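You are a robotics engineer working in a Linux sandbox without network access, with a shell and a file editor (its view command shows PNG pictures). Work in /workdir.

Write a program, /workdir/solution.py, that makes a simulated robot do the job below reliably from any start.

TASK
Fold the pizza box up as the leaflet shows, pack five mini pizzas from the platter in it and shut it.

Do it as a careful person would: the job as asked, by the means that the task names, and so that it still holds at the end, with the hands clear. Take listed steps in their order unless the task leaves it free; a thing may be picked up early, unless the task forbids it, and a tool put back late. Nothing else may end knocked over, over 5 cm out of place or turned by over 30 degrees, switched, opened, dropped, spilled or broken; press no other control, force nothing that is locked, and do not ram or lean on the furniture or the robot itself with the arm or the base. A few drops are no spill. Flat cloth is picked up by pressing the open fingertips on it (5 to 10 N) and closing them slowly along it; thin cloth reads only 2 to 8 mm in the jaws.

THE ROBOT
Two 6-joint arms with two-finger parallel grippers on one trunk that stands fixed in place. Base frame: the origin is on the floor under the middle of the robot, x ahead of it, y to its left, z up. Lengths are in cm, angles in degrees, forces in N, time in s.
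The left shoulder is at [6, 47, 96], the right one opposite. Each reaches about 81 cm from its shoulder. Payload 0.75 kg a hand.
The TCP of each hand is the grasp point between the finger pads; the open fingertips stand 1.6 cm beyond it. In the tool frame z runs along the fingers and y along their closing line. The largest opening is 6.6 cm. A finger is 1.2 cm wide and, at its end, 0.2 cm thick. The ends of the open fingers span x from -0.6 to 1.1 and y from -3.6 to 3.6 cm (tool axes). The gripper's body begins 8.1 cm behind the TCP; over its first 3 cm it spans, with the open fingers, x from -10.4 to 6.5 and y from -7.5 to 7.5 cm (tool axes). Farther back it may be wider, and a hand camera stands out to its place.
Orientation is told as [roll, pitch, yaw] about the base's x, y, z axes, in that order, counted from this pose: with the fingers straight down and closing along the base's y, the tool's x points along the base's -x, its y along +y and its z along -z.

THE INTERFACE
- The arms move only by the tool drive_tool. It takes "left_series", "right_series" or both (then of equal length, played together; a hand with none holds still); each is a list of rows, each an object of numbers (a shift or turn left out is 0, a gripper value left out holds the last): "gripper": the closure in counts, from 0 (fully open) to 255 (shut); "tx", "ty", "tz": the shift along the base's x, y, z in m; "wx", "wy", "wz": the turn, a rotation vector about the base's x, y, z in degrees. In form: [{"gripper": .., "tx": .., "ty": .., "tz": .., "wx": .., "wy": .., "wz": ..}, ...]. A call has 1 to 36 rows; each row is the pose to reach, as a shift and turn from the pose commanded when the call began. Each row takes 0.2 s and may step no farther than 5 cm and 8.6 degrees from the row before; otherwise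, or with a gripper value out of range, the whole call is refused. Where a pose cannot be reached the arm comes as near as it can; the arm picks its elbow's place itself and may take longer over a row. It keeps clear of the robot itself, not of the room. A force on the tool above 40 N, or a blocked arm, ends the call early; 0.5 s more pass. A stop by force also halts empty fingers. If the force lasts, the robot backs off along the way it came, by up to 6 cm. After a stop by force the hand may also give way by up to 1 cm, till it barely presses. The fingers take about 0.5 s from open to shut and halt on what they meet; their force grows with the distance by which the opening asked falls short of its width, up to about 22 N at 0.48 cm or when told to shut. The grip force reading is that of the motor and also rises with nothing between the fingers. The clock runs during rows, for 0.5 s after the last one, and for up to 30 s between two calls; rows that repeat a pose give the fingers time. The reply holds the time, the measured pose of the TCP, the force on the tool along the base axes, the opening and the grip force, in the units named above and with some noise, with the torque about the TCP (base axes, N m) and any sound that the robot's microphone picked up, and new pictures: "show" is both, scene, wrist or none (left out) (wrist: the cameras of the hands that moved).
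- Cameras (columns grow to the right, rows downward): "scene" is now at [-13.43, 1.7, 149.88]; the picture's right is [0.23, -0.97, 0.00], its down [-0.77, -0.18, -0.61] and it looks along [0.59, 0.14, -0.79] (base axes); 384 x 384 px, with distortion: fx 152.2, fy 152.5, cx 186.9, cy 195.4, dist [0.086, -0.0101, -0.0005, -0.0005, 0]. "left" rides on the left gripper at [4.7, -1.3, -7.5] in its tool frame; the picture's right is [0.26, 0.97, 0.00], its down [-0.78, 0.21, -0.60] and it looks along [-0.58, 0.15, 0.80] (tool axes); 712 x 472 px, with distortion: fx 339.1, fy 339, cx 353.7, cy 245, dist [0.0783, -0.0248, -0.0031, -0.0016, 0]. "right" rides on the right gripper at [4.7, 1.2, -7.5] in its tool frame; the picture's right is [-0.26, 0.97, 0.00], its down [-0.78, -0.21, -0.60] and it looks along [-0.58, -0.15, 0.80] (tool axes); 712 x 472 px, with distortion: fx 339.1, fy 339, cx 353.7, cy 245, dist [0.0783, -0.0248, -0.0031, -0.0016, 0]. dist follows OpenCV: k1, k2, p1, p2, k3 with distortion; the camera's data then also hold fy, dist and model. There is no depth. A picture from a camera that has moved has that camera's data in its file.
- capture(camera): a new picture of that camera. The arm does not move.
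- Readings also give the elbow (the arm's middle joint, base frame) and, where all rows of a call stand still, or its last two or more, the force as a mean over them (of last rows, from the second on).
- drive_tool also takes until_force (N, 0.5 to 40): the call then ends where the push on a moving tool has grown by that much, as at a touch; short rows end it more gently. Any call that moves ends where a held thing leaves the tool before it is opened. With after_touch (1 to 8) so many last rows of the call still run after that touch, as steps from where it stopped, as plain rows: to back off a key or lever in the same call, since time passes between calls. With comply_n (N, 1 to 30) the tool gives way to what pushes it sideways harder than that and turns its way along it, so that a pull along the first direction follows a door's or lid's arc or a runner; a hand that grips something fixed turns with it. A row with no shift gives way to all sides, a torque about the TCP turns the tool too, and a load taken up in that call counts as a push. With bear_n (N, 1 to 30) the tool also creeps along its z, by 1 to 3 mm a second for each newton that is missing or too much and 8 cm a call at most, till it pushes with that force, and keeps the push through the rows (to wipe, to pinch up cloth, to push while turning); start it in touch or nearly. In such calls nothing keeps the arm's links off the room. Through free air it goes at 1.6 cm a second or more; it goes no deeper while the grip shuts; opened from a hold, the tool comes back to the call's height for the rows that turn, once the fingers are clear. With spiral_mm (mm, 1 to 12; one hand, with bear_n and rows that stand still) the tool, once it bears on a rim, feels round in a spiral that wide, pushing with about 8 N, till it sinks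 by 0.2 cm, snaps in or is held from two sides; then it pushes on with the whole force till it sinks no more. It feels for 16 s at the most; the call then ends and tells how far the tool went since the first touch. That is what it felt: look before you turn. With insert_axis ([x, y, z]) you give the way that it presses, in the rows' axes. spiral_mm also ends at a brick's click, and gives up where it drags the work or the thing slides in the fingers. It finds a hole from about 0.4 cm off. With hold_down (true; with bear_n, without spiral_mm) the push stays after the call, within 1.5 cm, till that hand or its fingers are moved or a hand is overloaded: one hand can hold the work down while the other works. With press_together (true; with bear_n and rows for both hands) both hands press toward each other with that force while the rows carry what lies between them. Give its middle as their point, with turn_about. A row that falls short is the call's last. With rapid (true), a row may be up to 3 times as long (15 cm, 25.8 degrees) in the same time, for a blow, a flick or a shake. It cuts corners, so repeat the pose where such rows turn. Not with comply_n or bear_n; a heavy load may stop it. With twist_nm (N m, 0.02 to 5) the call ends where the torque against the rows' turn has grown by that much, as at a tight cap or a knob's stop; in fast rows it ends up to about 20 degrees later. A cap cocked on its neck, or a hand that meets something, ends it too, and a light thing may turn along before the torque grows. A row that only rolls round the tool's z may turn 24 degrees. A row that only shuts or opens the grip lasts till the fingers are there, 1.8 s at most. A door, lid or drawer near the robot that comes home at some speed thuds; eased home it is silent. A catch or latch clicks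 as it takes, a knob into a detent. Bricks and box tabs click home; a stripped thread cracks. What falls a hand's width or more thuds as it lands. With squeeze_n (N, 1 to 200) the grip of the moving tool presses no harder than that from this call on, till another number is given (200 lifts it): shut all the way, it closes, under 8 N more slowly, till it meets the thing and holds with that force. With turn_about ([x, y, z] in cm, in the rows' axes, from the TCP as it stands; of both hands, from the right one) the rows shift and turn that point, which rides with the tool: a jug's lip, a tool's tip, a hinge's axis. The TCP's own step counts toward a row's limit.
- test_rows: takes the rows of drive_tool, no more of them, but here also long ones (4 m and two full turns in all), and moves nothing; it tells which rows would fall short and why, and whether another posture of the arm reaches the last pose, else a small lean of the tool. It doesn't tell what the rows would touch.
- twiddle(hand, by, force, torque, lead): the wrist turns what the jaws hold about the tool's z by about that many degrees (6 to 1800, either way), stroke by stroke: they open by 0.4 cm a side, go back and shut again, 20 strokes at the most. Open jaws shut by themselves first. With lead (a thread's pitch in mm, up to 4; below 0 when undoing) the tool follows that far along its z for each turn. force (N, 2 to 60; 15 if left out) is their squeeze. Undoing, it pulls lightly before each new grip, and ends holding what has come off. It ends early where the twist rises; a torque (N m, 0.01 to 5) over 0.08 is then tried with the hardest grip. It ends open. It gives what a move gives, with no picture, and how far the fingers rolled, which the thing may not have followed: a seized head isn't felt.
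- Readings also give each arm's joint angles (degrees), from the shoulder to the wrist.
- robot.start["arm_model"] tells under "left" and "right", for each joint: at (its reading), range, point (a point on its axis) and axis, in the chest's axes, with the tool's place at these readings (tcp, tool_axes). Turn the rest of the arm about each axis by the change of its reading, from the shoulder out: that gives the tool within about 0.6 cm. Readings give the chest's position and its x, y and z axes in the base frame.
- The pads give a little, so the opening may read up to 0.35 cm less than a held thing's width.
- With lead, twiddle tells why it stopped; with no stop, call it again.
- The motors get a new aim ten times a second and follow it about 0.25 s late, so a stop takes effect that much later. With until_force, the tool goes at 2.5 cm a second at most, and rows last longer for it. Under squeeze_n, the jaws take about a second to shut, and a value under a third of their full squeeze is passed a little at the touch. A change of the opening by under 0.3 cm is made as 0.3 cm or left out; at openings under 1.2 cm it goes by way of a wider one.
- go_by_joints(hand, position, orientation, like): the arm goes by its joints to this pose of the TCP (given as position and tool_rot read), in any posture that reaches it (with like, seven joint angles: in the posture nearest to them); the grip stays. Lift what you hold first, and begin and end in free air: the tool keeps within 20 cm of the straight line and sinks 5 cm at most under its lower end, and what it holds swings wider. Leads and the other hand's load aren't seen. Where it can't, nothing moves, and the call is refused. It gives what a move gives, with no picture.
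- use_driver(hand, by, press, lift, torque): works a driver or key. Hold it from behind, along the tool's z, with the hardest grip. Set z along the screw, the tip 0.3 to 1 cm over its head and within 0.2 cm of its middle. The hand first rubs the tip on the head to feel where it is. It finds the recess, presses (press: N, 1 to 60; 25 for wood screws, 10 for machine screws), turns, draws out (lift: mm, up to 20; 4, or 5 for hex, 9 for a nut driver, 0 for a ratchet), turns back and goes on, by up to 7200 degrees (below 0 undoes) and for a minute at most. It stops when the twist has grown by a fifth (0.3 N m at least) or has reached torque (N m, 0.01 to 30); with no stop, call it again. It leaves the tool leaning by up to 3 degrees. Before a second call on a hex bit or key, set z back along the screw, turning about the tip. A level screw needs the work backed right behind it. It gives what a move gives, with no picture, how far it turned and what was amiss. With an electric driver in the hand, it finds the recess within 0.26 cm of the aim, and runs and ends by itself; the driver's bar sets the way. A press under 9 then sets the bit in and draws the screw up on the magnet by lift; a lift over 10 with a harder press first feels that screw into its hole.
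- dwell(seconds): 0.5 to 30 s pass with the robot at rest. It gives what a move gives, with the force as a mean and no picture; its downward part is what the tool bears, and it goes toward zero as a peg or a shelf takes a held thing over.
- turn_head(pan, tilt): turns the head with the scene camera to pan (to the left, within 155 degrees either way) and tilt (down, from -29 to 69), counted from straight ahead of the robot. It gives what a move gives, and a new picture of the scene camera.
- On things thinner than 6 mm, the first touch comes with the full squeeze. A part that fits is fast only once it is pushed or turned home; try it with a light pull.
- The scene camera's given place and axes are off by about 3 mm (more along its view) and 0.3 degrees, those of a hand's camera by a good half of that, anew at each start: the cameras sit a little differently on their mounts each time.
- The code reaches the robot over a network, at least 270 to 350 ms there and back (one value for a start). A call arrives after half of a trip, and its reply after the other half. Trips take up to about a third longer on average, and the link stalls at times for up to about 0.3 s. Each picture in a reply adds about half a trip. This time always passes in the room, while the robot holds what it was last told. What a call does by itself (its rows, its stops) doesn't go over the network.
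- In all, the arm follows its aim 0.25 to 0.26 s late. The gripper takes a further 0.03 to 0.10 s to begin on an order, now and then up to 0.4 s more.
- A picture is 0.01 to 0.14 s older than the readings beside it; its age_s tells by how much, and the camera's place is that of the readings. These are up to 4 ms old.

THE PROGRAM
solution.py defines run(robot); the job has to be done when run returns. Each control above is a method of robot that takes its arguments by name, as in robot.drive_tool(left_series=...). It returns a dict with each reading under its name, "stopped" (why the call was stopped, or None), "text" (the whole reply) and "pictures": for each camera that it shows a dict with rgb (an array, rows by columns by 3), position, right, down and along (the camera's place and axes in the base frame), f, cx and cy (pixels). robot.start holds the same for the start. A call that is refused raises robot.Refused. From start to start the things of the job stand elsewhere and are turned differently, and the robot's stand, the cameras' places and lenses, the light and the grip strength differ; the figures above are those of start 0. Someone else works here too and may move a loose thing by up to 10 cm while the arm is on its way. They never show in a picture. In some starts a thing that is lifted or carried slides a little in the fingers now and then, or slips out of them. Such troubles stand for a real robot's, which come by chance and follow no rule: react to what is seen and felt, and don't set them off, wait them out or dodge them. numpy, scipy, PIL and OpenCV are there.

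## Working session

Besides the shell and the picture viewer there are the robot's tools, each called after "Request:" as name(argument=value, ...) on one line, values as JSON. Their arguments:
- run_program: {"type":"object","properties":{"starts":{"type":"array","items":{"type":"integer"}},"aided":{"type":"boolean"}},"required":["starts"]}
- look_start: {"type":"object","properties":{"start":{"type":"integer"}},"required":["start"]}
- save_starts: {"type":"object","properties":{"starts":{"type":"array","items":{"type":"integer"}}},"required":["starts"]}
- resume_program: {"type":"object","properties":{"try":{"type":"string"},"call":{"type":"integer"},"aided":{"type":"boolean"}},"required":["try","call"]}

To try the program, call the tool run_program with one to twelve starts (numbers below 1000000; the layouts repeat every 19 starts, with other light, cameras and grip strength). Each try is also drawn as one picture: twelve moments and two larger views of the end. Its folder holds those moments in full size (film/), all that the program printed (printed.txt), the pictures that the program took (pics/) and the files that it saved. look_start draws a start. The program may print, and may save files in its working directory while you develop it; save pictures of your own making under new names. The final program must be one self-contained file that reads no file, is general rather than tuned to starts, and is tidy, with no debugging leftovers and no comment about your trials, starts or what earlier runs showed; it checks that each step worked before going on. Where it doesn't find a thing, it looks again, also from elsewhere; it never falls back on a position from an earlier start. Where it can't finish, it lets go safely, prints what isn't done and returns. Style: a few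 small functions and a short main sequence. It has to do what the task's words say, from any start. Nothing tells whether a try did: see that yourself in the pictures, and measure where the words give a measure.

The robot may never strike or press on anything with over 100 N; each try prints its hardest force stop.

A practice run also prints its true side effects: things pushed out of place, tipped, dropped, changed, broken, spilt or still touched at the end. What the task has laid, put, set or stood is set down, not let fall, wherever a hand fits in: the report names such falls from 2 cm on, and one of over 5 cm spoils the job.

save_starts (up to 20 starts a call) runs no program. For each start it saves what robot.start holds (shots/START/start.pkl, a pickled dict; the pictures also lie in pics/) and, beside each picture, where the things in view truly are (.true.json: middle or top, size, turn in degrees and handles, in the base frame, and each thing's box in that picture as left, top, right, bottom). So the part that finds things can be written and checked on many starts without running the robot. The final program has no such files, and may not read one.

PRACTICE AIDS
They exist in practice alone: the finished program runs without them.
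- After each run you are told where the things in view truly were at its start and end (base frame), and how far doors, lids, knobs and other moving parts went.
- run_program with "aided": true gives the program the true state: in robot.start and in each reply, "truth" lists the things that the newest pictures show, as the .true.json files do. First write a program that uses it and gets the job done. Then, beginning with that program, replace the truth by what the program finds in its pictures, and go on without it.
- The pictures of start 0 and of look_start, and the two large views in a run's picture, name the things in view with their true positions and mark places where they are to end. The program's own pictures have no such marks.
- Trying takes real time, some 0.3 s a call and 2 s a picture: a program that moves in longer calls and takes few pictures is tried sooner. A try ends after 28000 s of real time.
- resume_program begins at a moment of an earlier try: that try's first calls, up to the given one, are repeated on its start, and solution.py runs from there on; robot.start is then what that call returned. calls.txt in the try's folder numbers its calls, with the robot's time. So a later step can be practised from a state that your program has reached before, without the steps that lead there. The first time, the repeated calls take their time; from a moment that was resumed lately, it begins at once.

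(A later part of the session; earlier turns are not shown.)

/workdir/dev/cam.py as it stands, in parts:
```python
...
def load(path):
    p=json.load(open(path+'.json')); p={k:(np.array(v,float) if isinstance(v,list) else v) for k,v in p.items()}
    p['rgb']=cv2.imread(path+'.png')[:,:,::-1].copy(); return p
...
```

```bash
cd /workdir; cat src/d_bench.py
```

```text
# ---------------------------------------------------------------- the robot at the table

HEAD_AIMS = (5, 55), (-20, 58), (30, 58)


class Bench:
    """Does movements, and keeps its idea of the box up to date."""

    def __init__(self, robot):
        self.robot, self.rig = robot, Rig(robot)
        self.left, self.right = self.rig.arms
        self.box, self.guesses = Box([40, 10, TABLE], 0), [{}]
        self.todo = {arm: [] for arm in self.rig.arms}

    def azimuth(self, arm, point):
        """The direction from a shoulder to a point, both in the box's axes."""
        return heading(point - self.box.local(arm.shoulder))

    def plan(self, arm, stages):
        p, axes, gap, _ = self.box.hand(stages[0][0][0])
        plans, row = [], (arm.solve(p, axes), gap, NO_PUSH)
        for poses, step, turn, options in stages:
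            plans.append((arm.line(row, map(self.box.hand, poses), step, turn), options))
            row = plans[-1][0][-1]
        return plans

    def begin(self, arm, movements):
        """Fly to the start of the first of these movements that the arm can follow to its end."""
        self.finish(arm)
        for stages in movements:
            try:
                self.todo[arm] = self.plan(arm, stages)
            except Trouble:
                continue
            return self.rig.fly(arm, *self.todo[arm][0][0][0][:2])
        raise Trouble("out of the %s hand's reach" % arm.name)

    def go_on(self, arm, count=1):
        """Play the next stages of the arm's movement."""
        for _ in range(count):
            plan, options = self.todo[arm].pop(0)
            reply = self.rig.play(arm, plan, **options)
        return reply

    def finish(self, arm):
        return self.go_on(arm, len(self.todo[arm])) if self.todo[arm] else None

    def do(self, arm, movements):
        self.begin(arm, movements)
        return self.finish(arm)

    def hold(self, arm, v, force, tilt):
        """Hold the base down with one hand, until that hand is given something else to do."""
        point = np.array([0, v, CARD])
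        if not self.todo[arm]:
            self.begin(arm, (pressing(point, pointing(self.azimuth(arm, point) + 10 * arm.sign, tilt + more), force) for more in (0, 5, 10)))
            self.go_on(arm)

    def park(self, *arms):
        for arm in arms:
            self.finish(arm)
            self.rig.fly(arm, arm.solve(np.array([30, -32 * arm.sign, 102]), DOWN), OPEN)

    def let_go(self):
        """Give up the present movements: open both hands and lift them straight up."""
        for arm in self.rig.arms:
            self.todo[arm], (p, axes) = [], arm.pose(arm.goal)
            lifts = [0.3] * 4 + list(steps(0.3, max(TABLE + 15 - p[2], 1), 3))
            for count in range(len(lifts), 0, -1):
                try:
                    plan = arm.line((arm.goal, OPEN, NO_PUSH), [(p + UP * h, axes, OPEN, NO_PUSH) for h in lifts[:count]], 1.5)
                    self.rig.play(arm, plan, squeeze_n=200)
                    break
                except Trouble:
                    continue

    def photograph(self, arm, poses):
        """A picture of the hand camera from the first of these poses that the arm reaches."""
        return self.do(arm, ([stage(p, show='wrist')] for p in poses))['pictures'][arm.name]

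    def view(self, arm, target, distance, tilt=20, swing=0):
        """A view of a point of the box, just ahead of the fingertips."""
        azimuth = self.azimuth(arm, target) + swing
        picture = self.photograph(arm, (pose(target, pointing(azimuth, tilt + more), [-2, 0, distance], OPEN) for more in (0, 10, 20, -10)))
        return View(picture, *arm.camera(picture, arm.q))

    def overview(self, attempt=0):
        """A view of the whole table from the head."""
        pan, tilt = HEAD_AIMS[attempt % len(HEAD_AIMS)]
        picture = self.robot.turn_head(pan=pan, tilt=tilt)['pictures']['scene']
        return View(picture, *camera_of(picture))

    def expect(self, *guesses):
        """Note how creases may be after the next movement: each guess gives for some a likely, lowest and highest angle."""
        self.guesses = guesses

    def guessed(self, guess):
        return self.box.but(angles={name: likely for name, (likely, _, _) in guess.items()})

    def look(self, arm, target, distance=18, tilt=20):
        """Measure the box's place, and the creases that may have moved, with a hand camera."""
        for farther, swing in ((0, 0), (6, -20 * arm.sign), (4, 20 * arm.sign)):
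            view = self.view(arm, np.array(target, float), distance + farther, tilt, swing)
            fit = max((track(view, self.guessed(guess), {name: angles[1:] for name, angles in guess.items()}) for guess in self.guesses),
                      key=lambda fit: fit.count)
            if fit.good:
                self.box, self.guesses = fit.box, [{}]
                return view
        raise Trouble('the box is not where it was')

    def search(self, turn, within):
        """Find the box roughly with the head camera, turned and shifted by no more than this."""
        self.park(*self.rig.arms)
        for attempt in range(len(HEAD_AIMS)):
            view = self.overview(attempt)
            box = find_box(view, self.guessed(self.guesses[0]), self.box.yaw + np.arange(-turn, turn, 3), within)
            if box:
                self.box = Box(box.place, box.yaw, self.box.angles)
                return view
        raise Trouble('the box is nowhere to be seen')

    def insist(self, aim, done, action, tries=4):
        """Repeat an action till it has had its effect; after trouble, let go and find the box anew."""
        for attempt in range(tries):
            if done():
                return
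            try:
                action(attempt)
            except Trouble as trouble:
                print('Trying again to %s: %s' % (aim, trouble))
                self.let_go()
                self.search(45, 16)
                self.look(self.left, (0, 8, 0), 24)
        if not done():
            raise Trouble('could not ' + aim)


# ---------------------------------------------------------------- getting ready

SHOTS = (0, 14, 19, 15, 0), (6, 8, 14, 10, 60), (-6, 6, 14, 20, -50), (3, 2, 9, 35, 15), (2, 10, 12, 5, 110), (-3, 10, 16, 25, -20)
WORK_X, PACK_X = 41.5, 39.5
TURNING_PLACE = np.array([29.0, 48.0])
MIDDLE = np.array([0, 8.0, 0])


def take_shots(bench, arm):
    """Pictures of the flat blank with the wrist in many postures."""
    shots, end = [], np.sign(bench.box.local(arm.shoulder)[1])
    for u, v, height, tilt, roll in SHOTS:
        point = np.array([u, v * end, height])
        axes = (pointing(bench.azimuth(arm, point), tilt + more, -roll * arm.sign) for more in (0, 10, 20, 30))
        picture = bench.photograph(arm, (pose(point, a, np.zeros(3), OPEN) for a in axes))
        shots.append((arm, arm.q, picture))
        arm.learn_softness()
    bench.park(arm)
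    return shots


def fit_arms(arms, sights, box):
    """Set the arms' errors so that all sights of the box agree; gives the box and each sight's misfit."""
    def placed(x):
        return Box(box.place + x[:3], box.yaw + x[3])

    def misfits(x):
        moved = placed(x)
        for arm, error in zip(arms, x[4:].reshape(len(arms), -1)):
            arm.error = error
        for arm, q, picture, fit in sights:
            axes, eye = arm.camera(picture, q)
            turn = rotvec(box.axes @ moved.axes.T @ axes @ fit.view.axes.T)
            spread = fit.covariance[:6, :6] + np.diag([np.radians(0.08)] * 3 + [0.04] * 3) ** 2
            yield np.linalg.solve(np.linalg.cholesky(spread), np.r_[turn, box.world(moved.local(eye)) - fit.view.eye] - fit.nudge)

    size = np.r_[2, 2, 0.4, 6, np.tile(ERROR_SIZE, len(arms))]
    best = least_squares(lambda x: np.concatenate([*misfits(x), x / size]), np.zeros(len(size)), loss='soft_l1', f_scale=2.5,
                         x_scale=size, max_nfev=25).x
    return placed(best), np.sqrt(np.mean(np.square(list(misfits(best))), 1))


def calibrate(bench, arms):
    """Learn how far the hands truly are from their readings, with the blank as a target."""
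    for _ in range(3):
        shots = [shot for arm in arms for shot in take_shots(bench, arm)]
        for camera, reaches in (((4, 1.5), (50, 30, 16, 8, 5, 4)), ((2, 1), (24, 12, 6, 4))):
            sights = [(arm, q, picture, Fit(View(picture, *arm.camera(picture, q)), bench.box, camera, (0.001, 0.001), {}, reaches))
                      for arm, q, picture in shots]
            sights = [sight for sight in sights if sight[3].good]
            bench.box, misfit = fit_arms(arms, sights, bench.box) if sights else (bench.box, [])
        if all(sum(sight[0] is arm and miss < 2 for sight, miss in zip(sights, misfit)) >= 5 for arm in arms):
            return
        bench.search(45, 16)
    raise Trouble('could not get a steady sight of the blank')


def free_place(view, box, x, front, first_y):
    """A square pose of the box, as near to the right hand as the platter allows; front is how far its end reaches."""
    cells = np.dstack([GRID, np.full(GRID.shape[:2], box.place[2])])[card_map(view) > 0]
    others = cells[~covers(box, view.eye, cells, 2.5)]
    for y in np.arange(first_y, first_y + 12):
        ahead = others - [x, y, 0]
        if np.sum((np.abs(ahead[:, 0]) < 12) & (ahead[:, 1] > -front - 3) & (ahead[:, 1] < 0)) < 6:
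            break
    return Box([x, y, box.place[2]], 0, box.angles)


def drag(bench, arm, goal, spot, near=(0.8, 2.5), tries=5):
    """Slide the box to a goal, in strokes that turn it by 50 degrees at most."""
    def way():
        return flat(bench.box.local(goal.world(spot)) - spot), wrapped(goal.yaw - bench.box.yaw)

    def stroke(_):
        shift, turn = way()
        turn = np.clip(turn, -50, 50)
        azimuth = (bench.azimuth(arm, spot) + bench.azimuth(arm, spot + shift) - turn) / 2
        bench.do(arm, (dragging(spot, shift, turn, pointing(azimuth, tilt)) for tilt in (12, 20, 28, 35)))
        place = bench.box.world(spot + shift) - rz(np.radians(bench.box.yaw + turn)) @ spot
        bench.box = Box(place, bench.box.yaw + turn, bench.box.angles)
        bench.look(arm, spot * 0.5, 22)

    bench.insist('slide the box into place', lambda: np.linalg.norm(way()[0]) < near[0] and abs(way()[1]) < near[1], stroke, tries)


def lay_out(bench):
    """Find the blank and lay it where both hands can work on it."""
    view = bench.search(180, 60)
    goal = free_place(view, bench.box, WORK_X, 20.2, 6)
    calibrate(bench, [bench.left])
    if abs(bench.box.yaw) > 70:
        for yaw in (bench.box.yaw, 0):
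            place = flat(TURNING_PLACE) + UP * bench.box.place[2] - rz(np.radians(yaw)) @ MIDDLE
            drag(bench, bench.left, Box(place, yaw), MIDDLE, (3, 12), 8)
    drag(bench, bench.left, goal, MIDDLE)
    calibrate(bench, bench.rig.arms)
```

```bash
cd /workdir; cat src/e_job.py
```

```text
# ---------------------------------------------------------------- the job

SIDES = {'-': -1, '+': 1}
SPOTS = [(3.9, 4.8), (-3.9, 4.8), (0, 0.1), (3.9, -4.6), (-3.9, -4.6)]
PIZZAS, PIZZA_HEIGHT, PLATTER_HEIGHT = 5, 1.55, 1.2
ROLLED = {'front': 90, 'top': 80, 'inner': 99, 'side-': 90, 'side+': 90, 'front ear-': 90, 'front ear+': 90}
SPRUNG = {'front': (52, 20, 80), 'top': (57, 10, 80), 'side-': (74, 60, 92), 'side+': (74, 60, 92), 'inner': (32, 0, 50),
          'front ear-': (74, 50, 100), 'front ear+': (74, 50, 100)}


def leans(best):
    return best + np.array([0, 8, -8, 16, -16, 24, 32])


def middle_of(bench, name):
    return bench.box.point(name, flat(OUTLINES[NAMES.index(name)].mean(0)))


def curl(bench, arm, name, least, top, lean, crease=None):
    """Curl a flap, again and again, till it rests at least so far up."""
    crease = crease or name

    def once(_):
        angle = bench.box.angles[crease]
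        reached = curl_path(FLAPS[name][2], max(angle, 0), top)[1][-1][2]
        bench.expect({crease: (spring_back(reached if angle > 5 else 28), angle - 6, spring_back(reached) + 20)})
        bench.do(arm, (curling(name, angle, top, lean) for lean in leans(lean)))
        bench.look(arm, flap(name)[0])

    bench.insist('fold the ' + name, lambda: bench.box.angles[crease] >= least, once, 4 + least // 20)


def raise_sides(bench):
    def push_over(name, lean, attempt):
        angle = bench.box.angles[name]
        bench.hold(bench.right, -7, 24, 38)
        bench.expect({name: (73, angle - 4, 95)})
        bench.do(bench.left, (stroking(name, angle, 153 + 3 * attempt, lean) for lean in leans(lean)))
        bench.box = bench.box.but(angles={ear + name[-1]: -7 for ear in ('front ear', 'back ear')})
        bench.look(bench.left, flap(name)[0])

    for name, lean in (('side-', 10), ('side+', 20)):
        curl(bench, bench.left, name, 6, 40, lean)
    for name, lean in (('side-', 20), ('side+', 25)):
        bench.insist('raise the ' + name, lambda: bench.box.angles[name] >= 66, lambda attempt: push_over(name, lean, attempt))


def tuck_ears(bench):
    def tuck(arm, holder, name, end, top, lean):
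        angle, wall, side = bench.box.angles[name], bench.box.angles['side' + name[-1]], SIDES[name[-1]]
        bench.hold(*holder)
        bench.expect({name: (spring_back(top), angle - 6, 110)})
        bench.do(arm, (tucking_ear(side, end, wall, angle, top, lean) for lean in leans(lean)))
        bench.look(arm, (side * 7, end * 7, 2), 16, 12)

    for name, lean in (('back ear+', 20), ('back ear-', 10)):
        bench.insist('tuck the ' + name, lambda: bench.box.angles[name] >= 86,
                     lambda _: tuck(bench.left, (bench.right, -7, 20, 38), name, 1, 178, lean))
    bench.park(bench.left)
    for name, lean in (('front ear-', 15), ('front ear+', 30)):
        bench.park(bench.right) if bench.todo[bench.right] else None
        bench.insist('tuck the ' + name, lambda: bench.box.angles[name] >= 62,
                     lambda attempt: tuck(bench.right, (bench.left, 5, 18, 30), name, -1, 145 + 8 * attempt, lean))


def raise_front(bench):
    def push_over(_):
        bench.hold(bench.left, 5, 18, 30)
        edge = bench.box.point('inner', [0, -20.2, 0]) - flap('front')[0]
        bench.expect({'front': (40, bench.box.angles['front'] - 4, 70)})
        bench.do(bench.right, (stroking('front', heading([-edge[1], edge[2]]), 90, lean, 20, 4, 0.5) for lean in leans(5)))
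        bench.look(bench.right, (0, -12, 2))

    bench.hold(bench.left, 5, 18, 30)
    curl(bench, bench.right, 'inner', 5, 40, 5, 'top')
    bench.insist('raise the front wall', lambda: bench.box.angles['front'] >= 25, push_over)


def roll_front(bench):
    """Roll the inner wall over the front ears. The left hand holds first one side upright, then the other, so that their ears get caught."""
    def clamp(side):
        bench.begin(bench.left, (clamping(side, lean) for lean in leans(25)))
        bench.go_on(bench.left)

    def roll(_):
        angles, bench.rig.heard = bench.box.angles, ''
        bench.expect(SPRUNG)
        clamp(1)
        bench.begin(bench.right, (rolling(angles['front'] - 3, angles['top'] + angles['inner'], lean) for lean in leans(5)))
        bench.go_on(bench.right, 2)
        clamp(-1)
        bench.finish(bench.right)
        bench.park(bench.left)
        rolled = {name: (angle, angle - 2, angle + 2) for name, angle in ROLLED.items()}
        bench.expect(*[rolled] + [SPRUNG] * ('click' not in bench.rig.heard))
        bench.look(bench.right, (0, -6, 2), 18, 12)

    bench.insist('roll the front wall', lambda: bench.box.angles['front'] > 82 and bench.box.angles['inner'] > 80, roll)
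    bench.park(bench.right)


def raise_lid(bench):
    """Fold the lid's wings and flap while it still lies flat, and bring it up. The flap is left springy: that will hold the lid shut."""
    def lift(_):
        bench.hold(bench.right, -4, 15, 25)
        angle = bench.box.angles['back']
        bench.expect({'back': (21, angle - 4, 50)})
        bench.do(bench.left, (raising_lid(angle, lean) for lean in leans(0)))
        bench.look(bench.left, (0, 20, 4), 24)

    curl(bench, bench.left, 'wing+', 88, 178, -15)
    curl(bench, bench.left, 'flap', 45, 105, 5)
    curl(bench, bench.left, 'wing-', 88, 178, 5)
    bench.insist('raise the lid', lambda: bench.box.angles['back'] >= 12, lift)
    bench.park(*bench.rig.arms)


def pizzas_in_box(bench):
    view = bench.look(bench.right, (0, 0, 0), 20, 10)
    found = [bench.box.local(p) for p in find_pizzas(view, bench.box.world([0, 0, CARD + PIZZA_HEIGHT]), 14)]
    return [p for p in found if np.abs(p[:2]).max() < 8.5]


def free_spot(packed):
    """The next place in the box with room for a pizza and the fingers."""
    def room(spot):
        return min([0.3] + [np.linalg.norm(p[:2] - spot - [du, 0]) - need for p in packed for du, need in ((0, 5.4), (-3.1, 3), (3.1, 3))])

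    others = [(u, v) for v in np.linspace(5.2, -4.8, 21) for u in np.linspace(4.4, -4.4, 23)]
    return np.array([*max(SPOTS + others, key=room), CARD + PIZZA_HEIGHT / 2])


def next_pizza(bench):
    """The rough place, in the box's axes, of the nearest pizza that is not yet packed."""
    middle = np.array([42, -18, bench.box.place[2] + PLATTER_HEIGHT + PIZZA_HEIGHT])
    for attempt in range(5):
        if attempt == 1:
            bench.park(bench.right)
        view = bench.overview(attempt) if attempt < 3 else bench.view(bench.right, np.array([0, -20.0 * (attempt - 2), 0]), 30, 5)
        found = [p for p in map(bench.box.local, find_pizzas(view, middle, 36)) if np.abs(p[:2]).max() > 11]
        if found:
            return min(found, key=np.linalg.norm) - UP * PIZZA_HEIGHT / 2
    raise Trouble('no more pizzas to be seen')


def close_sight(bench, source, movements):
    """Hover over a pizza and see where its middle truly is: on the platter, or lower down on the table."""
    arm = bench.right
    bench.begin(arm, movements)
    hover, bench.todo[arm] = bench.todo[arm][0][0][:1], []
    picture = bench.rig.play(arm, hover, show='wrist')['pictures'][arm.name]
    view, rough = View(picture, *arm.camera(picture, arm.q)), bench.box.world(source)
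    for place in sorted(find_pizzas(view, rough + UP * PIZZA_HEIGHT / 2, 12), key=lambda p: np.linalg.norm(p - rough))[:1]:
        ring = place[:2] + 3.6 * np.array([[cos_sin(a) for a in range(0, 360, 10)]])
        tan, _, clear = view.from_above(view.layers, bench.box.place[2] + PLATTER_HEIGHT, ring)[0].T
        top = bench.box.place[2] + PIZZA_HEIGHT + PLATTER_HEIGHT * (np.median(tan[clear > 0.5]) > view.grey + 0.06)
        place = view.eye + (place - view.eye) * (top - view.eye[2]) / (place[2] - view.eye[2])
        exact = sauce_centre(view, place)
        return bench.box.local(place if exact is None else exact) - UP * PIZZA_HEIGHT / 2, exact is not None
    return next_pizza(bench), False


def pack_one(bench, target):
    def movements():
        for tilt in (10, 15, 20, 25, 30, 35):
            yield moving_pizza(source, pointing(bench.azimuth(arm, source) + 20, tilt), target, pointing(82, tilt))

    arm, source = bench.right, next_pizza(bench)
    for _ in range(5):
        aimed, (source, exact) = source, close_sight(bench, source, movements())
        if exact and np.linalg.norm(source - aimed) < 1.5:
            break
    else:
        raise Trouble('no clear sight of a pizza')
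    bench.begin(arm, movements())
    for count in (2, 1):
        bench.go_on(arm, count)
        if arm.width < 3.5:
            print('The pizza is not in the fingers.')
            return bench.let_go()
    bench.finish(arm)


def pack(bench):
    def one_more(_):
        pack_one(bench, free_spot(packed))
        packed[:] = pizzas_in_box(bench)

    goal = free_place(bench.overview(), bench.box, PACK_X, 10.5, -1)
    drag(bench, bench.right, goal, np.array([0, -2.0, 0]), (1.5, 4))
    packed = pizzas_in_box(bench)
    bench.insist('pack all the pizzas', lambda: len(packed) >= PIZZAS, one_more, 12)


def shut(bench):
    left, right = bench.rig.arms

    def lid_guess(back, lid):
        return {'back': (back, back - 8, back + 8), 'lid': (lid, lid - 12, lid + 12)}

    def once(_):
        angles = bench.box.angles
        bench.begin(right, (pressing(np.array([0, -9.9, WALL]), pointing(85 - more, 42), 10, FORWARD * 10 + UP * 4) for more in (0, 10, 20)))
        bench.go_on(right)
        bench.expect(lid_guess(88, 66), lid_guess(50, 40), lid_guess(21, 0))
        bench.begin(left, (swinging_lid(angles['back'], angles['lid'], azimuth) for azimuth in (-75, -65, -55)))
        bench.go_on(left)
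        bench.finish(right)
        bench.go_on(left)
        bench.look(right, (0, -10, 4), 16, 40)
        bench.expect(lid_guess(88, 92), lid_guess(54, 57), lid_guess(70, 70))
        bench.begin(right, (tucking_flap(angles['flap'], lean) for lean in leans(3)))
        bench.go_on(right)
        bench.begin(left, (backing(azimuth) for azimuth in (-80, -65)))
        bench.go_on(left)
        bench.do(right, (pressing(np.array([0, -7, WALL]), pointing(70, tilt), 5) for tilt in (30, 36)))
        bench.park(left)
        bench.box = bench.box.but(angles={'flap': 86})
        bench.look(right, (0, -6, 4), 20, 35)
        if not is_shut():
            bench.box = bench.box.but(angles={'flap': 55})

    def is_shut():
        return bench.box.angles['back'] + bench.box.angles['lid'] > 174

    bench.insist('shut the lid', is_shut, once)


STEPS = lay_out, raise_sides, tuck_ears, raise_front, roll_front, raise_lid, pack, shut


def run(robot):
    bench = Bench(robot)
    for number, step in enumerate(STEPS):
        try:
            step(bench)
        except (Trouble, robot.Refused) as trouble:
            print('Stopped: %s. Not done: %s.' % (trouble, ', '.join(s.__name__.replace('_', ' ') for s in STEPS[number:])))
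            bench.let_go()
            break
    bench.park(*bench.rig.arms)
```

```bash
cd /workdir; cat dev/newlib.py; echo ------; cat dev/logrobot.py; echo ------; cat dev/rd.py; echo -----; cat dev/body.py; echo -----; cat dev/show.sh; cat dev/mont.py
```

```text
import sys,pickle,glob,json,time
sys.path.insert(0,'/workdir/dev')
for _f in ('a_arm','b_see'): exec(compile(open('/workdir/src/%s.py'%_f).read(),_f,'exec'))
from rd import readlog, rundir
np.set_printoptions(precision=2,suppress=True,linewidth=200)
SHORT = {'left side': 'side-', 'right side': 'side+', 'left front ear': 'front ear-', 'right front ear': 'front ear+', 'left back ear': 'back ear-', 'right back ear': 'back ear+',
         'front wall': 'front', 'wall top': 'top', 'inner wall': 'inner', 'back wall': 'back', 'lid': 'lid', 'lid flap': 'flap', 'left lid wing': 'wing-', 'right lid wing': 'wing+'}
def tangles(r): return {SHORT[t['name'][10:]]: t['now'] for t in r.get('truth') or [] if t['name'][10:] in SHORT}
def tbox(r):
    for t in r.get('truth') or []:
        if t['name']=='pizza box': return np.array([*t['centre'][:2],t['yaw']])
def draw(view,box,nudge=np.zeros(6)):
    im=np.ascontiguousarray(view.picture['rgb'][...,::-1]).copy()
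    panel,pt,pix,n,kind=visible_edges(view,box,nudge)
    for p,k in zip(pix,kind): cv2.circle(im,(int(round(p[0]*4)),int(round(p[1]*4))),6,[(0,255,0),(255,0,0),(0,0,255),(255,255,0)][k],-1,cv2.LINE_AA,2)
    return im
------
import pickle, cv2, threading, os, time, sys
class Log:
    def __init__(self, robot, limit=3000):
        self.r = robot; self.Refused = robot.Refused; self.start = robot.start; self.f = open('log.pkl', 'wb'); self.n = 0
        self.note = {}; self.t0 = time.time(); self.idle = time.time(); self.limit = limit
        threading.Thread(target=self.watch, daemon=True).start()
        self.put('start', {}, robot.start)
    def watch(self):
        ev = threading.Event()
        while True:
            ev.wait(5)
            if (self.idle and time.time() - self.idle > 240) or time.time() - self.t0 > self.limit + 200:
                print('WATCHDOG', flush=True); os._exit(3)
    def put(self, name, kw, rep):
        rep = dict(rep); rep.pop('text', None) if name == 'capture' else None
        rep['pictures'] = {c: {**p, 'rgb': cv2.imencode('.jpg', p['rgb'], [1, 97, 7, 0x111111])[1]} for c, p in (rep.get('pictures') or {}).items()}
        pickle.dump(dict(n=self.n, name=name, kw=kw, rep=rep, note=self.note, real=time.time() - self.t0), self.f); self.f.flush(); self.note = {}; self.n += 1
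    def __getattr__(self, name):
        def call(**kw):
            if time.time() - self.t0 > self.limit: raise SystemExit('real-time limit')
            self.idle = None
            try: rep = getattr(self.r, name)(**kw)
            finally: self.idle = time.time()
            self.put(name, kw, rep); return rep
        return call
------
import pickle, cv2, glob, numpy as np
def rundir(n): return sorted(glob.glob(f"/workdir/runs/{int(n):03d}_*" if str(n).isdigit() else "/workdir/runs/" + n))[-1]
def readlog(n, pics=True):
    L = []
    with open(rundir(n) + '/log.pkl', 'rb') as f:
        while True:
            try: e = pickle.load(f)
            except (EOFError, pickle.UnpicklingError): break
            if pics:
                for p in e['rep']['pictures'].values(): p['rgb'] = cv2.imdecode(p['rgb'], 1)
            L.append(e)
    return L
-----
from kin import *
def hand_balls(h, gap):
    """The hand as balls (x, y, z, radius) in its tool frame."""
    s = SIGN[h]
    B = [(0.3, k * (gap / 2 + y), z, r) for k in (-1, 1) for y, z, r in ((0.15, 1.1, 0.55), (0.4, 0, 0.8), (0.7, -1.6, 1.15), (0.9, -3.6, 1.7), (0.7, -6.0, 2.3))]
    B += [(0, y, -9.5, 2.4) for y in (-5.8, -3, 0, 3, 5.8)] + [(0, 0, z, 3.3) for z in (-12.5, -16, -20)]
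    B += [(-8.0, 0, -11.3, 3.0), (-4.5, 0, -12.3, 1.6), (5.2, 1.2 * s, -8.3, 1.5), (3, 1.0 * s, -9.5, 1.3)]
    return np.array(B)
def arm_balls(h, q, gap):
    p, R, _, pt = chain(h, q); B = hand_balls(h, gap)
    fore = pt[3] + (pt[2] - pt[3]) * np.linspace(0.1, 1, 8)[:, None]
    return np.vstack([np.c_[p + B[:, :3] @ R.T, B[:, 3]], np.c_[fore, np.full(8, 3.0)]])
def apart(A, B):
    return (np.linalg.norm(A[:, None, :3] - B[None, :, :3], axis=2) - A[:, None, 3] - B[None, :, 3]).min()
-----
#!/bin/bash
cut -c1-220 /workdir/runs/$1*/printed.txt | sed -E "s/($2)[+-]?:-?[0-9]+ ?//g"
import sys,cv2,numpy as np,os
# mont.py out cols scale flip files...
out,cols,scale,flip=sys.argv[1],int(sys.argv[2]),float(sys.argv[3]),int(sys.argv[4])
ims=[]
for f in sys.argv[5:]:
    im=cv2.imread(f)
    if flip and 'scene' not in f and 'film' not in f: im=im[::-1,::-1].copy()
    im=cv2.resize(im,None,fx=scale,fy=scale,interpolation=cv2.INTER_AREA if scale<1 else cv2.INTER_CUBIC)
    cv2.putText(im,os.path.basename(f)[:-4],(4,14),0,0.5,(0,255,255),1)
    ims.append(im)
H=max(i.shape[0] for i in ims);W=max(i.shape[1] for i in ims)
rows=(len(ims)+cols-1)//cols
M=np.zeros((rows*H,cols*W,3),np.uint8)
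for k,im in enumerate(ims): M[k//cols*H:k//cols*H+im.shape[0],k%cols*W:k%cols*W+im.shape[1]]=im
cv2.imwrite(out,M)
```

```bash
cd /workdir; ls runs/036_start12 runs/036_start12/film; cat runs/036_start12/calls.txt | tail -30; tail -c 2500 runs/036_start12/printed.txt; python3 -c "
import pickle
s=pickle.load(open('shots/12/start.pkl','rb'))
print(s.keys()); print(s['text'][:1500])
import json
t=json.load(open('shots/12/pics/000_scene.true.json')); print(json.dumps(t)[:3000])
"; du -sh runs shots; df -h /workdir
```

```text
runs/036_start12:
calls.txt
film
film.png
log.pkl
pics
printed.txt
solution.py

runs/036_start12/film:
00_705s.png
01_705s.png
02_720s.png
03_720s.png
04_768s.png
05_768s.png
06_769s.png
07_769s.png
08_790s.png
09_790s.png
10_790s.png
11_790s.png
254 686.6 s drive_tool
255 689.4 s drive_tool
256 691.7 s drive_tool
257 696.8 s drive_tool
258 699.8 s drive_tool
259 702.1 s drive_tool
260 704.9 s drive_tool
261 707.0 s drive_tool
262 710.9 s drive_tool
263 713.2 s drive_tool
264 714.6 s drive_tool
265 717.0 s drive_tool
266 719.8 s drive_tool
267 722.0 s drive_tool
268 723.7 s drive_tool
269 725.3 s drive_tool
270 727.4 s drive_tool
271 729.4 s drive_tool
272 731.2 s drive_tool
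273 731.6 s capture
274 733.6 s drive_tool
275 735.4 s drive_tool
276 739.2 s drive_tool
277 743.1 s drive_tool
278 745.1 s drive_tool
279 747.6 s drive_tool
280 768.4 s dwell
281 768.8 s capture
282 789.7 s dwell
283 790.1 s capture
0.  ] F[1 2 1] w0.0/17| r [ 0.16 -9.33  8.95] e[ 0.36 -0.13  0.17] F[-3 -8  3] w5.5/0| box [ 0.3 -0.5  0.1] -2 t0 back:90 bear-:90 flap:90 front:90 inner:99 lid:69 side-:89 top:80 wing-:91
8 tuck 162 100 | l [ 0.14 11.56  3.46] e[0.32 0.03 0.  ] F[-2  5 -2] w0.0/17| r [ 0.18 -9.01  8.45] e[ 0.38 -0.24  0.17] F[-2 -7  2] w5.6/1| box [ 0.3 -0.5  0.1] -2 t0 back:90 bear-:90 flap:98 front:90 inner:99 lid:70 side-:89 top:80 wing-:91
9 tuck 166 102 | l [ 0.13 11.53  3.46] e[0.31 0.01 0.01] F[-1  5 -1] w0.0/17| r [-0.05 -8.99  6.88] e[ 0.15 -0.1  -0.05] F[ 0 -4  3] w5.6/1| box [ 0.2 -0.7  0.1] -2 t0 back:90 bear-:90 flap:104 front:90 inner:99 lid:75 side+:89 top:80 wing-:91
10 tuck 170 102 | l [ 0.13 11.53  3.46] e[0.31 0.01 0.01] F[-1  5 -1] w0.0/17| r [-0.06 -8.99  5.64] e[0.14 0.01 0.03] F[ 0 -3  3] w5.6/1| box [ 0.1 -0.7  0.1] -2 t0 back:90 bear-:90 flap:106 front:90 inner:99 lid:79 side+:89 top:80 wing-:91
11 tuck 173 100 | l [ 0.13 11.52  3.46] e[ 0.31 -0.    0.01] F[-1  4 -1] w0.0/17| r [-0.06 -9.    4.96] e[0.14 0.09 0.34] F[ 0 -5  7] w5.5/0| box [ 0.1 -0.7  0.2] -2 t0 back:90 bear-:90 flap:106 front:90 inner:99 lid:81 side+:89 top:80 wing-:91
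13 ease | l [-0.01 11.67  3.39] e[ 0.17  0.15 -0.07] F[0 2 0] w0.0/16| r [-0.32 -9.81  5.18] e[-0.12  0.32  0.3 ] F[ 6  6 -4] w5.5/0| box [-0.  -1.   0.1] -3 t0 back:87 flap:90 front:89 inner:99 lid:84 side+:89 side-:89 top:80 wing-:91
14 off | r [ -0.34 -13.31   9.87] e[-0.14 -0.16  0.01] F[ 4  4 -4] w5.5/0| box [ 0.  -1.2  0.1] -3 t0 back:87 flap:90 front:90 inner:99 lid:84 side+:89 side-:89 top:80 wing-:91
15 above | r [ 0.09 -7.02 12.02] e[ 0.09 -0.01  0.02] F[-3 -5  2] w0.0/7| box [-0.  -0.5  0.1] -1 t0 back:87 flap:90 front:90 inner:99 lid:84 side+:89 side-:89 top:80 wing-:91
16 press | r [-0.08 -7.09  4.87] e[-0.08 -0.09 -0.23] F[1 1 3] w0.0/7| box [-0.  -0.4  0.1] -1 t0 back:88 flap:87 front:90 inner:99 lid:93 side+:89 side-:89 top:80 wing-:91
17 up | r [-0.04 -7.08 13.11] e[-0.04 -0.08  0.01] F[ 1  0 -4] w0.0/7| box [-0.  -0.5  0.1] -1 t0 back:88 flap:86 front:90 inner:99 lid:94 side+:90 side-:90 top:80 wing-:91
18 away | l [-0.24 14.96 11.89] e[-0.03 -0.05  0.04] F[ 0 -2 -4] w0.0/17| box [-0.  -0.5  0.1] -1 t0 back:88 flap:86 front:90 inner:99 lid:94 side+:90 side-:90 top:80 wing-:91
20 dwell | box [-0.  -0.5  0.1] -1 t0 back:88 flap:86 front:90 inner:99 lid:94 side+:90 side-:90 top:80 wing-:91
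22 dwell | box [-0.  -0.5  0.1] -1 t0 back:88 flap:86 front:90 inner:99 lid:94 side+:90 side-:90 top:80 wing-:91
dict_keys(['stopped', 'text', 'clock', 'left_position', 'left_tool_rot', 'left_ft_force', 'left_torque', 'left_grip_width', 'left_finger_force', 'left_joint angles', 'left_elbow', 'right_position', 'right_tool_rot', 'right_ft_force', 'right_torque', 'right_grip_width', 'right_finger_force', 'right_joint angles', 'right_elbow', 'chest position', 'chest axes', 'head pan, tilt', 'pictures', 'arm_model'])
clock: 0.0
left_position: [28.63, -2.07, 94.45]
left_tool_rot: [1.0, 0.4, -0.3]
left_ft_force: [0.5, -0.6, 0.3]
left_torque: [0.01, 0.01, 0.02]
left_grip_width: 6.59
left_finger_force: 0.1
left_joint angles: [65.2, 41.8, 0.0, 48.2, 0.0, 91.1, 64.9]
left_elbow: [16.22, 24.81, 114.41]
right_position: [34.93, -38.88, 107.43]
right_tool_rot: [-0.3, 0.7, -0.1]
right_ft_force: [-0.3, 0.0, -0.5]
right_torque: [0.0, 0.01, 0.0]
right_grip_width: 6.59
right_finger_force: 0.0
right_joint angles: [15.8, -10.6, 0.0, 99.0, -0.1, 92.3, 15.8]
right_elbow: [6.3, -46.89, 126.6]
chest position: [-0.0, -0.01, 96.0]
chest axes: [[1.0, 0.0, 0.0], [0.0, 1.0, 0.0], [0.0, 0.0, 1.0]]
head pan, tilt: [-8.0, 59.3]
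{"time_s": 0.0, "things": [{"name": "pizza box", "centre": [40.1, 6.6, 74.1], "size": [19.3, 20.3, 0.3], "yaw": -1.0, "tilt": 0, "foot_top_z": [74.0, 74.3], "box": [146, 170, 181, 198]}, {"name": "mini pizza", "centre": [35.9, -25.5, 76.0], "size": [5.4, 5.3, 1.6], "yaw": -84.0, "tilt": 0, "foot_top_z": [75.2, 76.8], "box": [210, 177, 219, 186]}, {"name": "pizza box inside", "top": [40.1, 6.8, 74.3], "size": [16.6, 16.6], "yaw": -1.0}, {"name": "mini pizza", "centre": [43.7, -29.0, 76.0], "size": [5.4, 5.3, 1.6], "yaw": 136.0, "tilt": 0, "foot_top_z": [75.2, 76.8], "box": [213, 167, 222, 175]}, {"name": "mini pizza", "centre": [28.6, -31.5, 76.0], "size": [5.4, 5.3, 1.6], "yaw": -14.0, "tilt": 0, "foot_top_z": [75.2, 76.8], "box": [223, 186, 232, 195]}, {"name": "mini pizza", "centre": [44.2, -38.4, 76.0], "size": [5.4, 5.3, 1.6], "yaw": 66.0, "tilt": 0, "foot_top_z": [75.2, 76.8], "box": [227, 165, 235, 173]}, {"name": "mini pizza", "centre": [36.4, -35.0, 76.0], "size": [5.4, 5.3, 1.6], "yaw": -154.0, "tilt": 0, "foot_top_z": [75.2, 76.8], "box": [225, 175, 234, 183]}, {"name": "pizza box left front ear", "centre": [27.9, -5.9, 74.1], "handles": [[28.8, -8.2, 74.1]], "moves": "turns", "axis": [-1.0, 0.02, 0.0], "pivot": [27.9, -3.0, 74.1], "now": -0.0, "shut_open": [90.0, 0.0], "box": [180, 194, 191, 201]}, {"name": "pizza box left side", "centre": [28.1, 6.8, 74.1], "moves": "turns", "axis": [0.02, 1.0, 0.0], "pivot": [30.5, 6.8, 74.1], "now": 0.0, "shut_open": [90.0, 0.0], "box": [147, 195, 181, 205]}, {"name": "pizza box front wall", "centre": [39.9, -6.0, 74.1], "moves": "turns", "axis": [-1.0, 0.02, 0.0], "pivot": [40.0, -3.6, 74.1], "now": -0.0, "shut_open": [90.0, 0.0], "box": [178, 169, 188, 195]}, {"name": "pizza box wall top", "centre": [39.9, -8.7, 74.1], "moves":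 "turns", "axis": [-1.0, 0.02, 0.0], "pivot": [39.9, -8.4, 74.1], "now": -0.0, "shut_open": [90.0, 0.0], "box": [186, 176, 190, 194]}, {"name": "pizza box inner wall", "centre": [39.9, -11.4, 74.1], "handles": [[39.8, -13.0, 74.1]], "moves": "turns", "axis": [-1.0, 0.02, 0.0], "pivot": [39.9, -9.0, 74.1], "now": 0.0, "shut_open": [90.0, 0.0], "box": [187, 169, 197, 193]}, {"name": "pizza box left back ear", "centre": [28.3, 19.3, 74.1], "handles": [[29.3, 21.3, 74.1]], "moves": "turns", "axis": [1.0, -0.02, 0.0], "pivot": [28.2, 16.6, 74.1], "now": 0.0, "shut_open": [90.0, 0.0], "box": [137, 198, 147, 206]}, {"name": "pizza box right front ear", "centre": [52.0, -6.3, 74.1], "handles": [[51.5, -8.6, 74.1]], "moves": "turns", "axis": [-1.0, 0.02, 0.0], "pivot": [52.1, -3.4, 74.1], "now": -0.0, "shut_open": [90.0, 0.0]}, {"name": "pizza box back wall", "centre": [40.3, 19.2, 74.1], "moves": "turns", "axis": [1.0, -0.02, 0.0], "pivot": [40.3, 16.8, 74.1], "now": -0.0, "shut_open": [90.0, 0.0], "box": [138, 173, 147, 199]}, {"name": "pizza box right side", "centre": [52.2, 6.4, 74.1], "moves": "turns", "axis": [-0.02, -1.0, 0.0], "pivot": [49.8, 6.5, 74.1], "now": 0.0, "shut_ope
311M	runs
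134M	shots
Filesystem      Size  Used Avail Use% Mounted on
/dev/vda        252G  1.9G   80G   3% /
```

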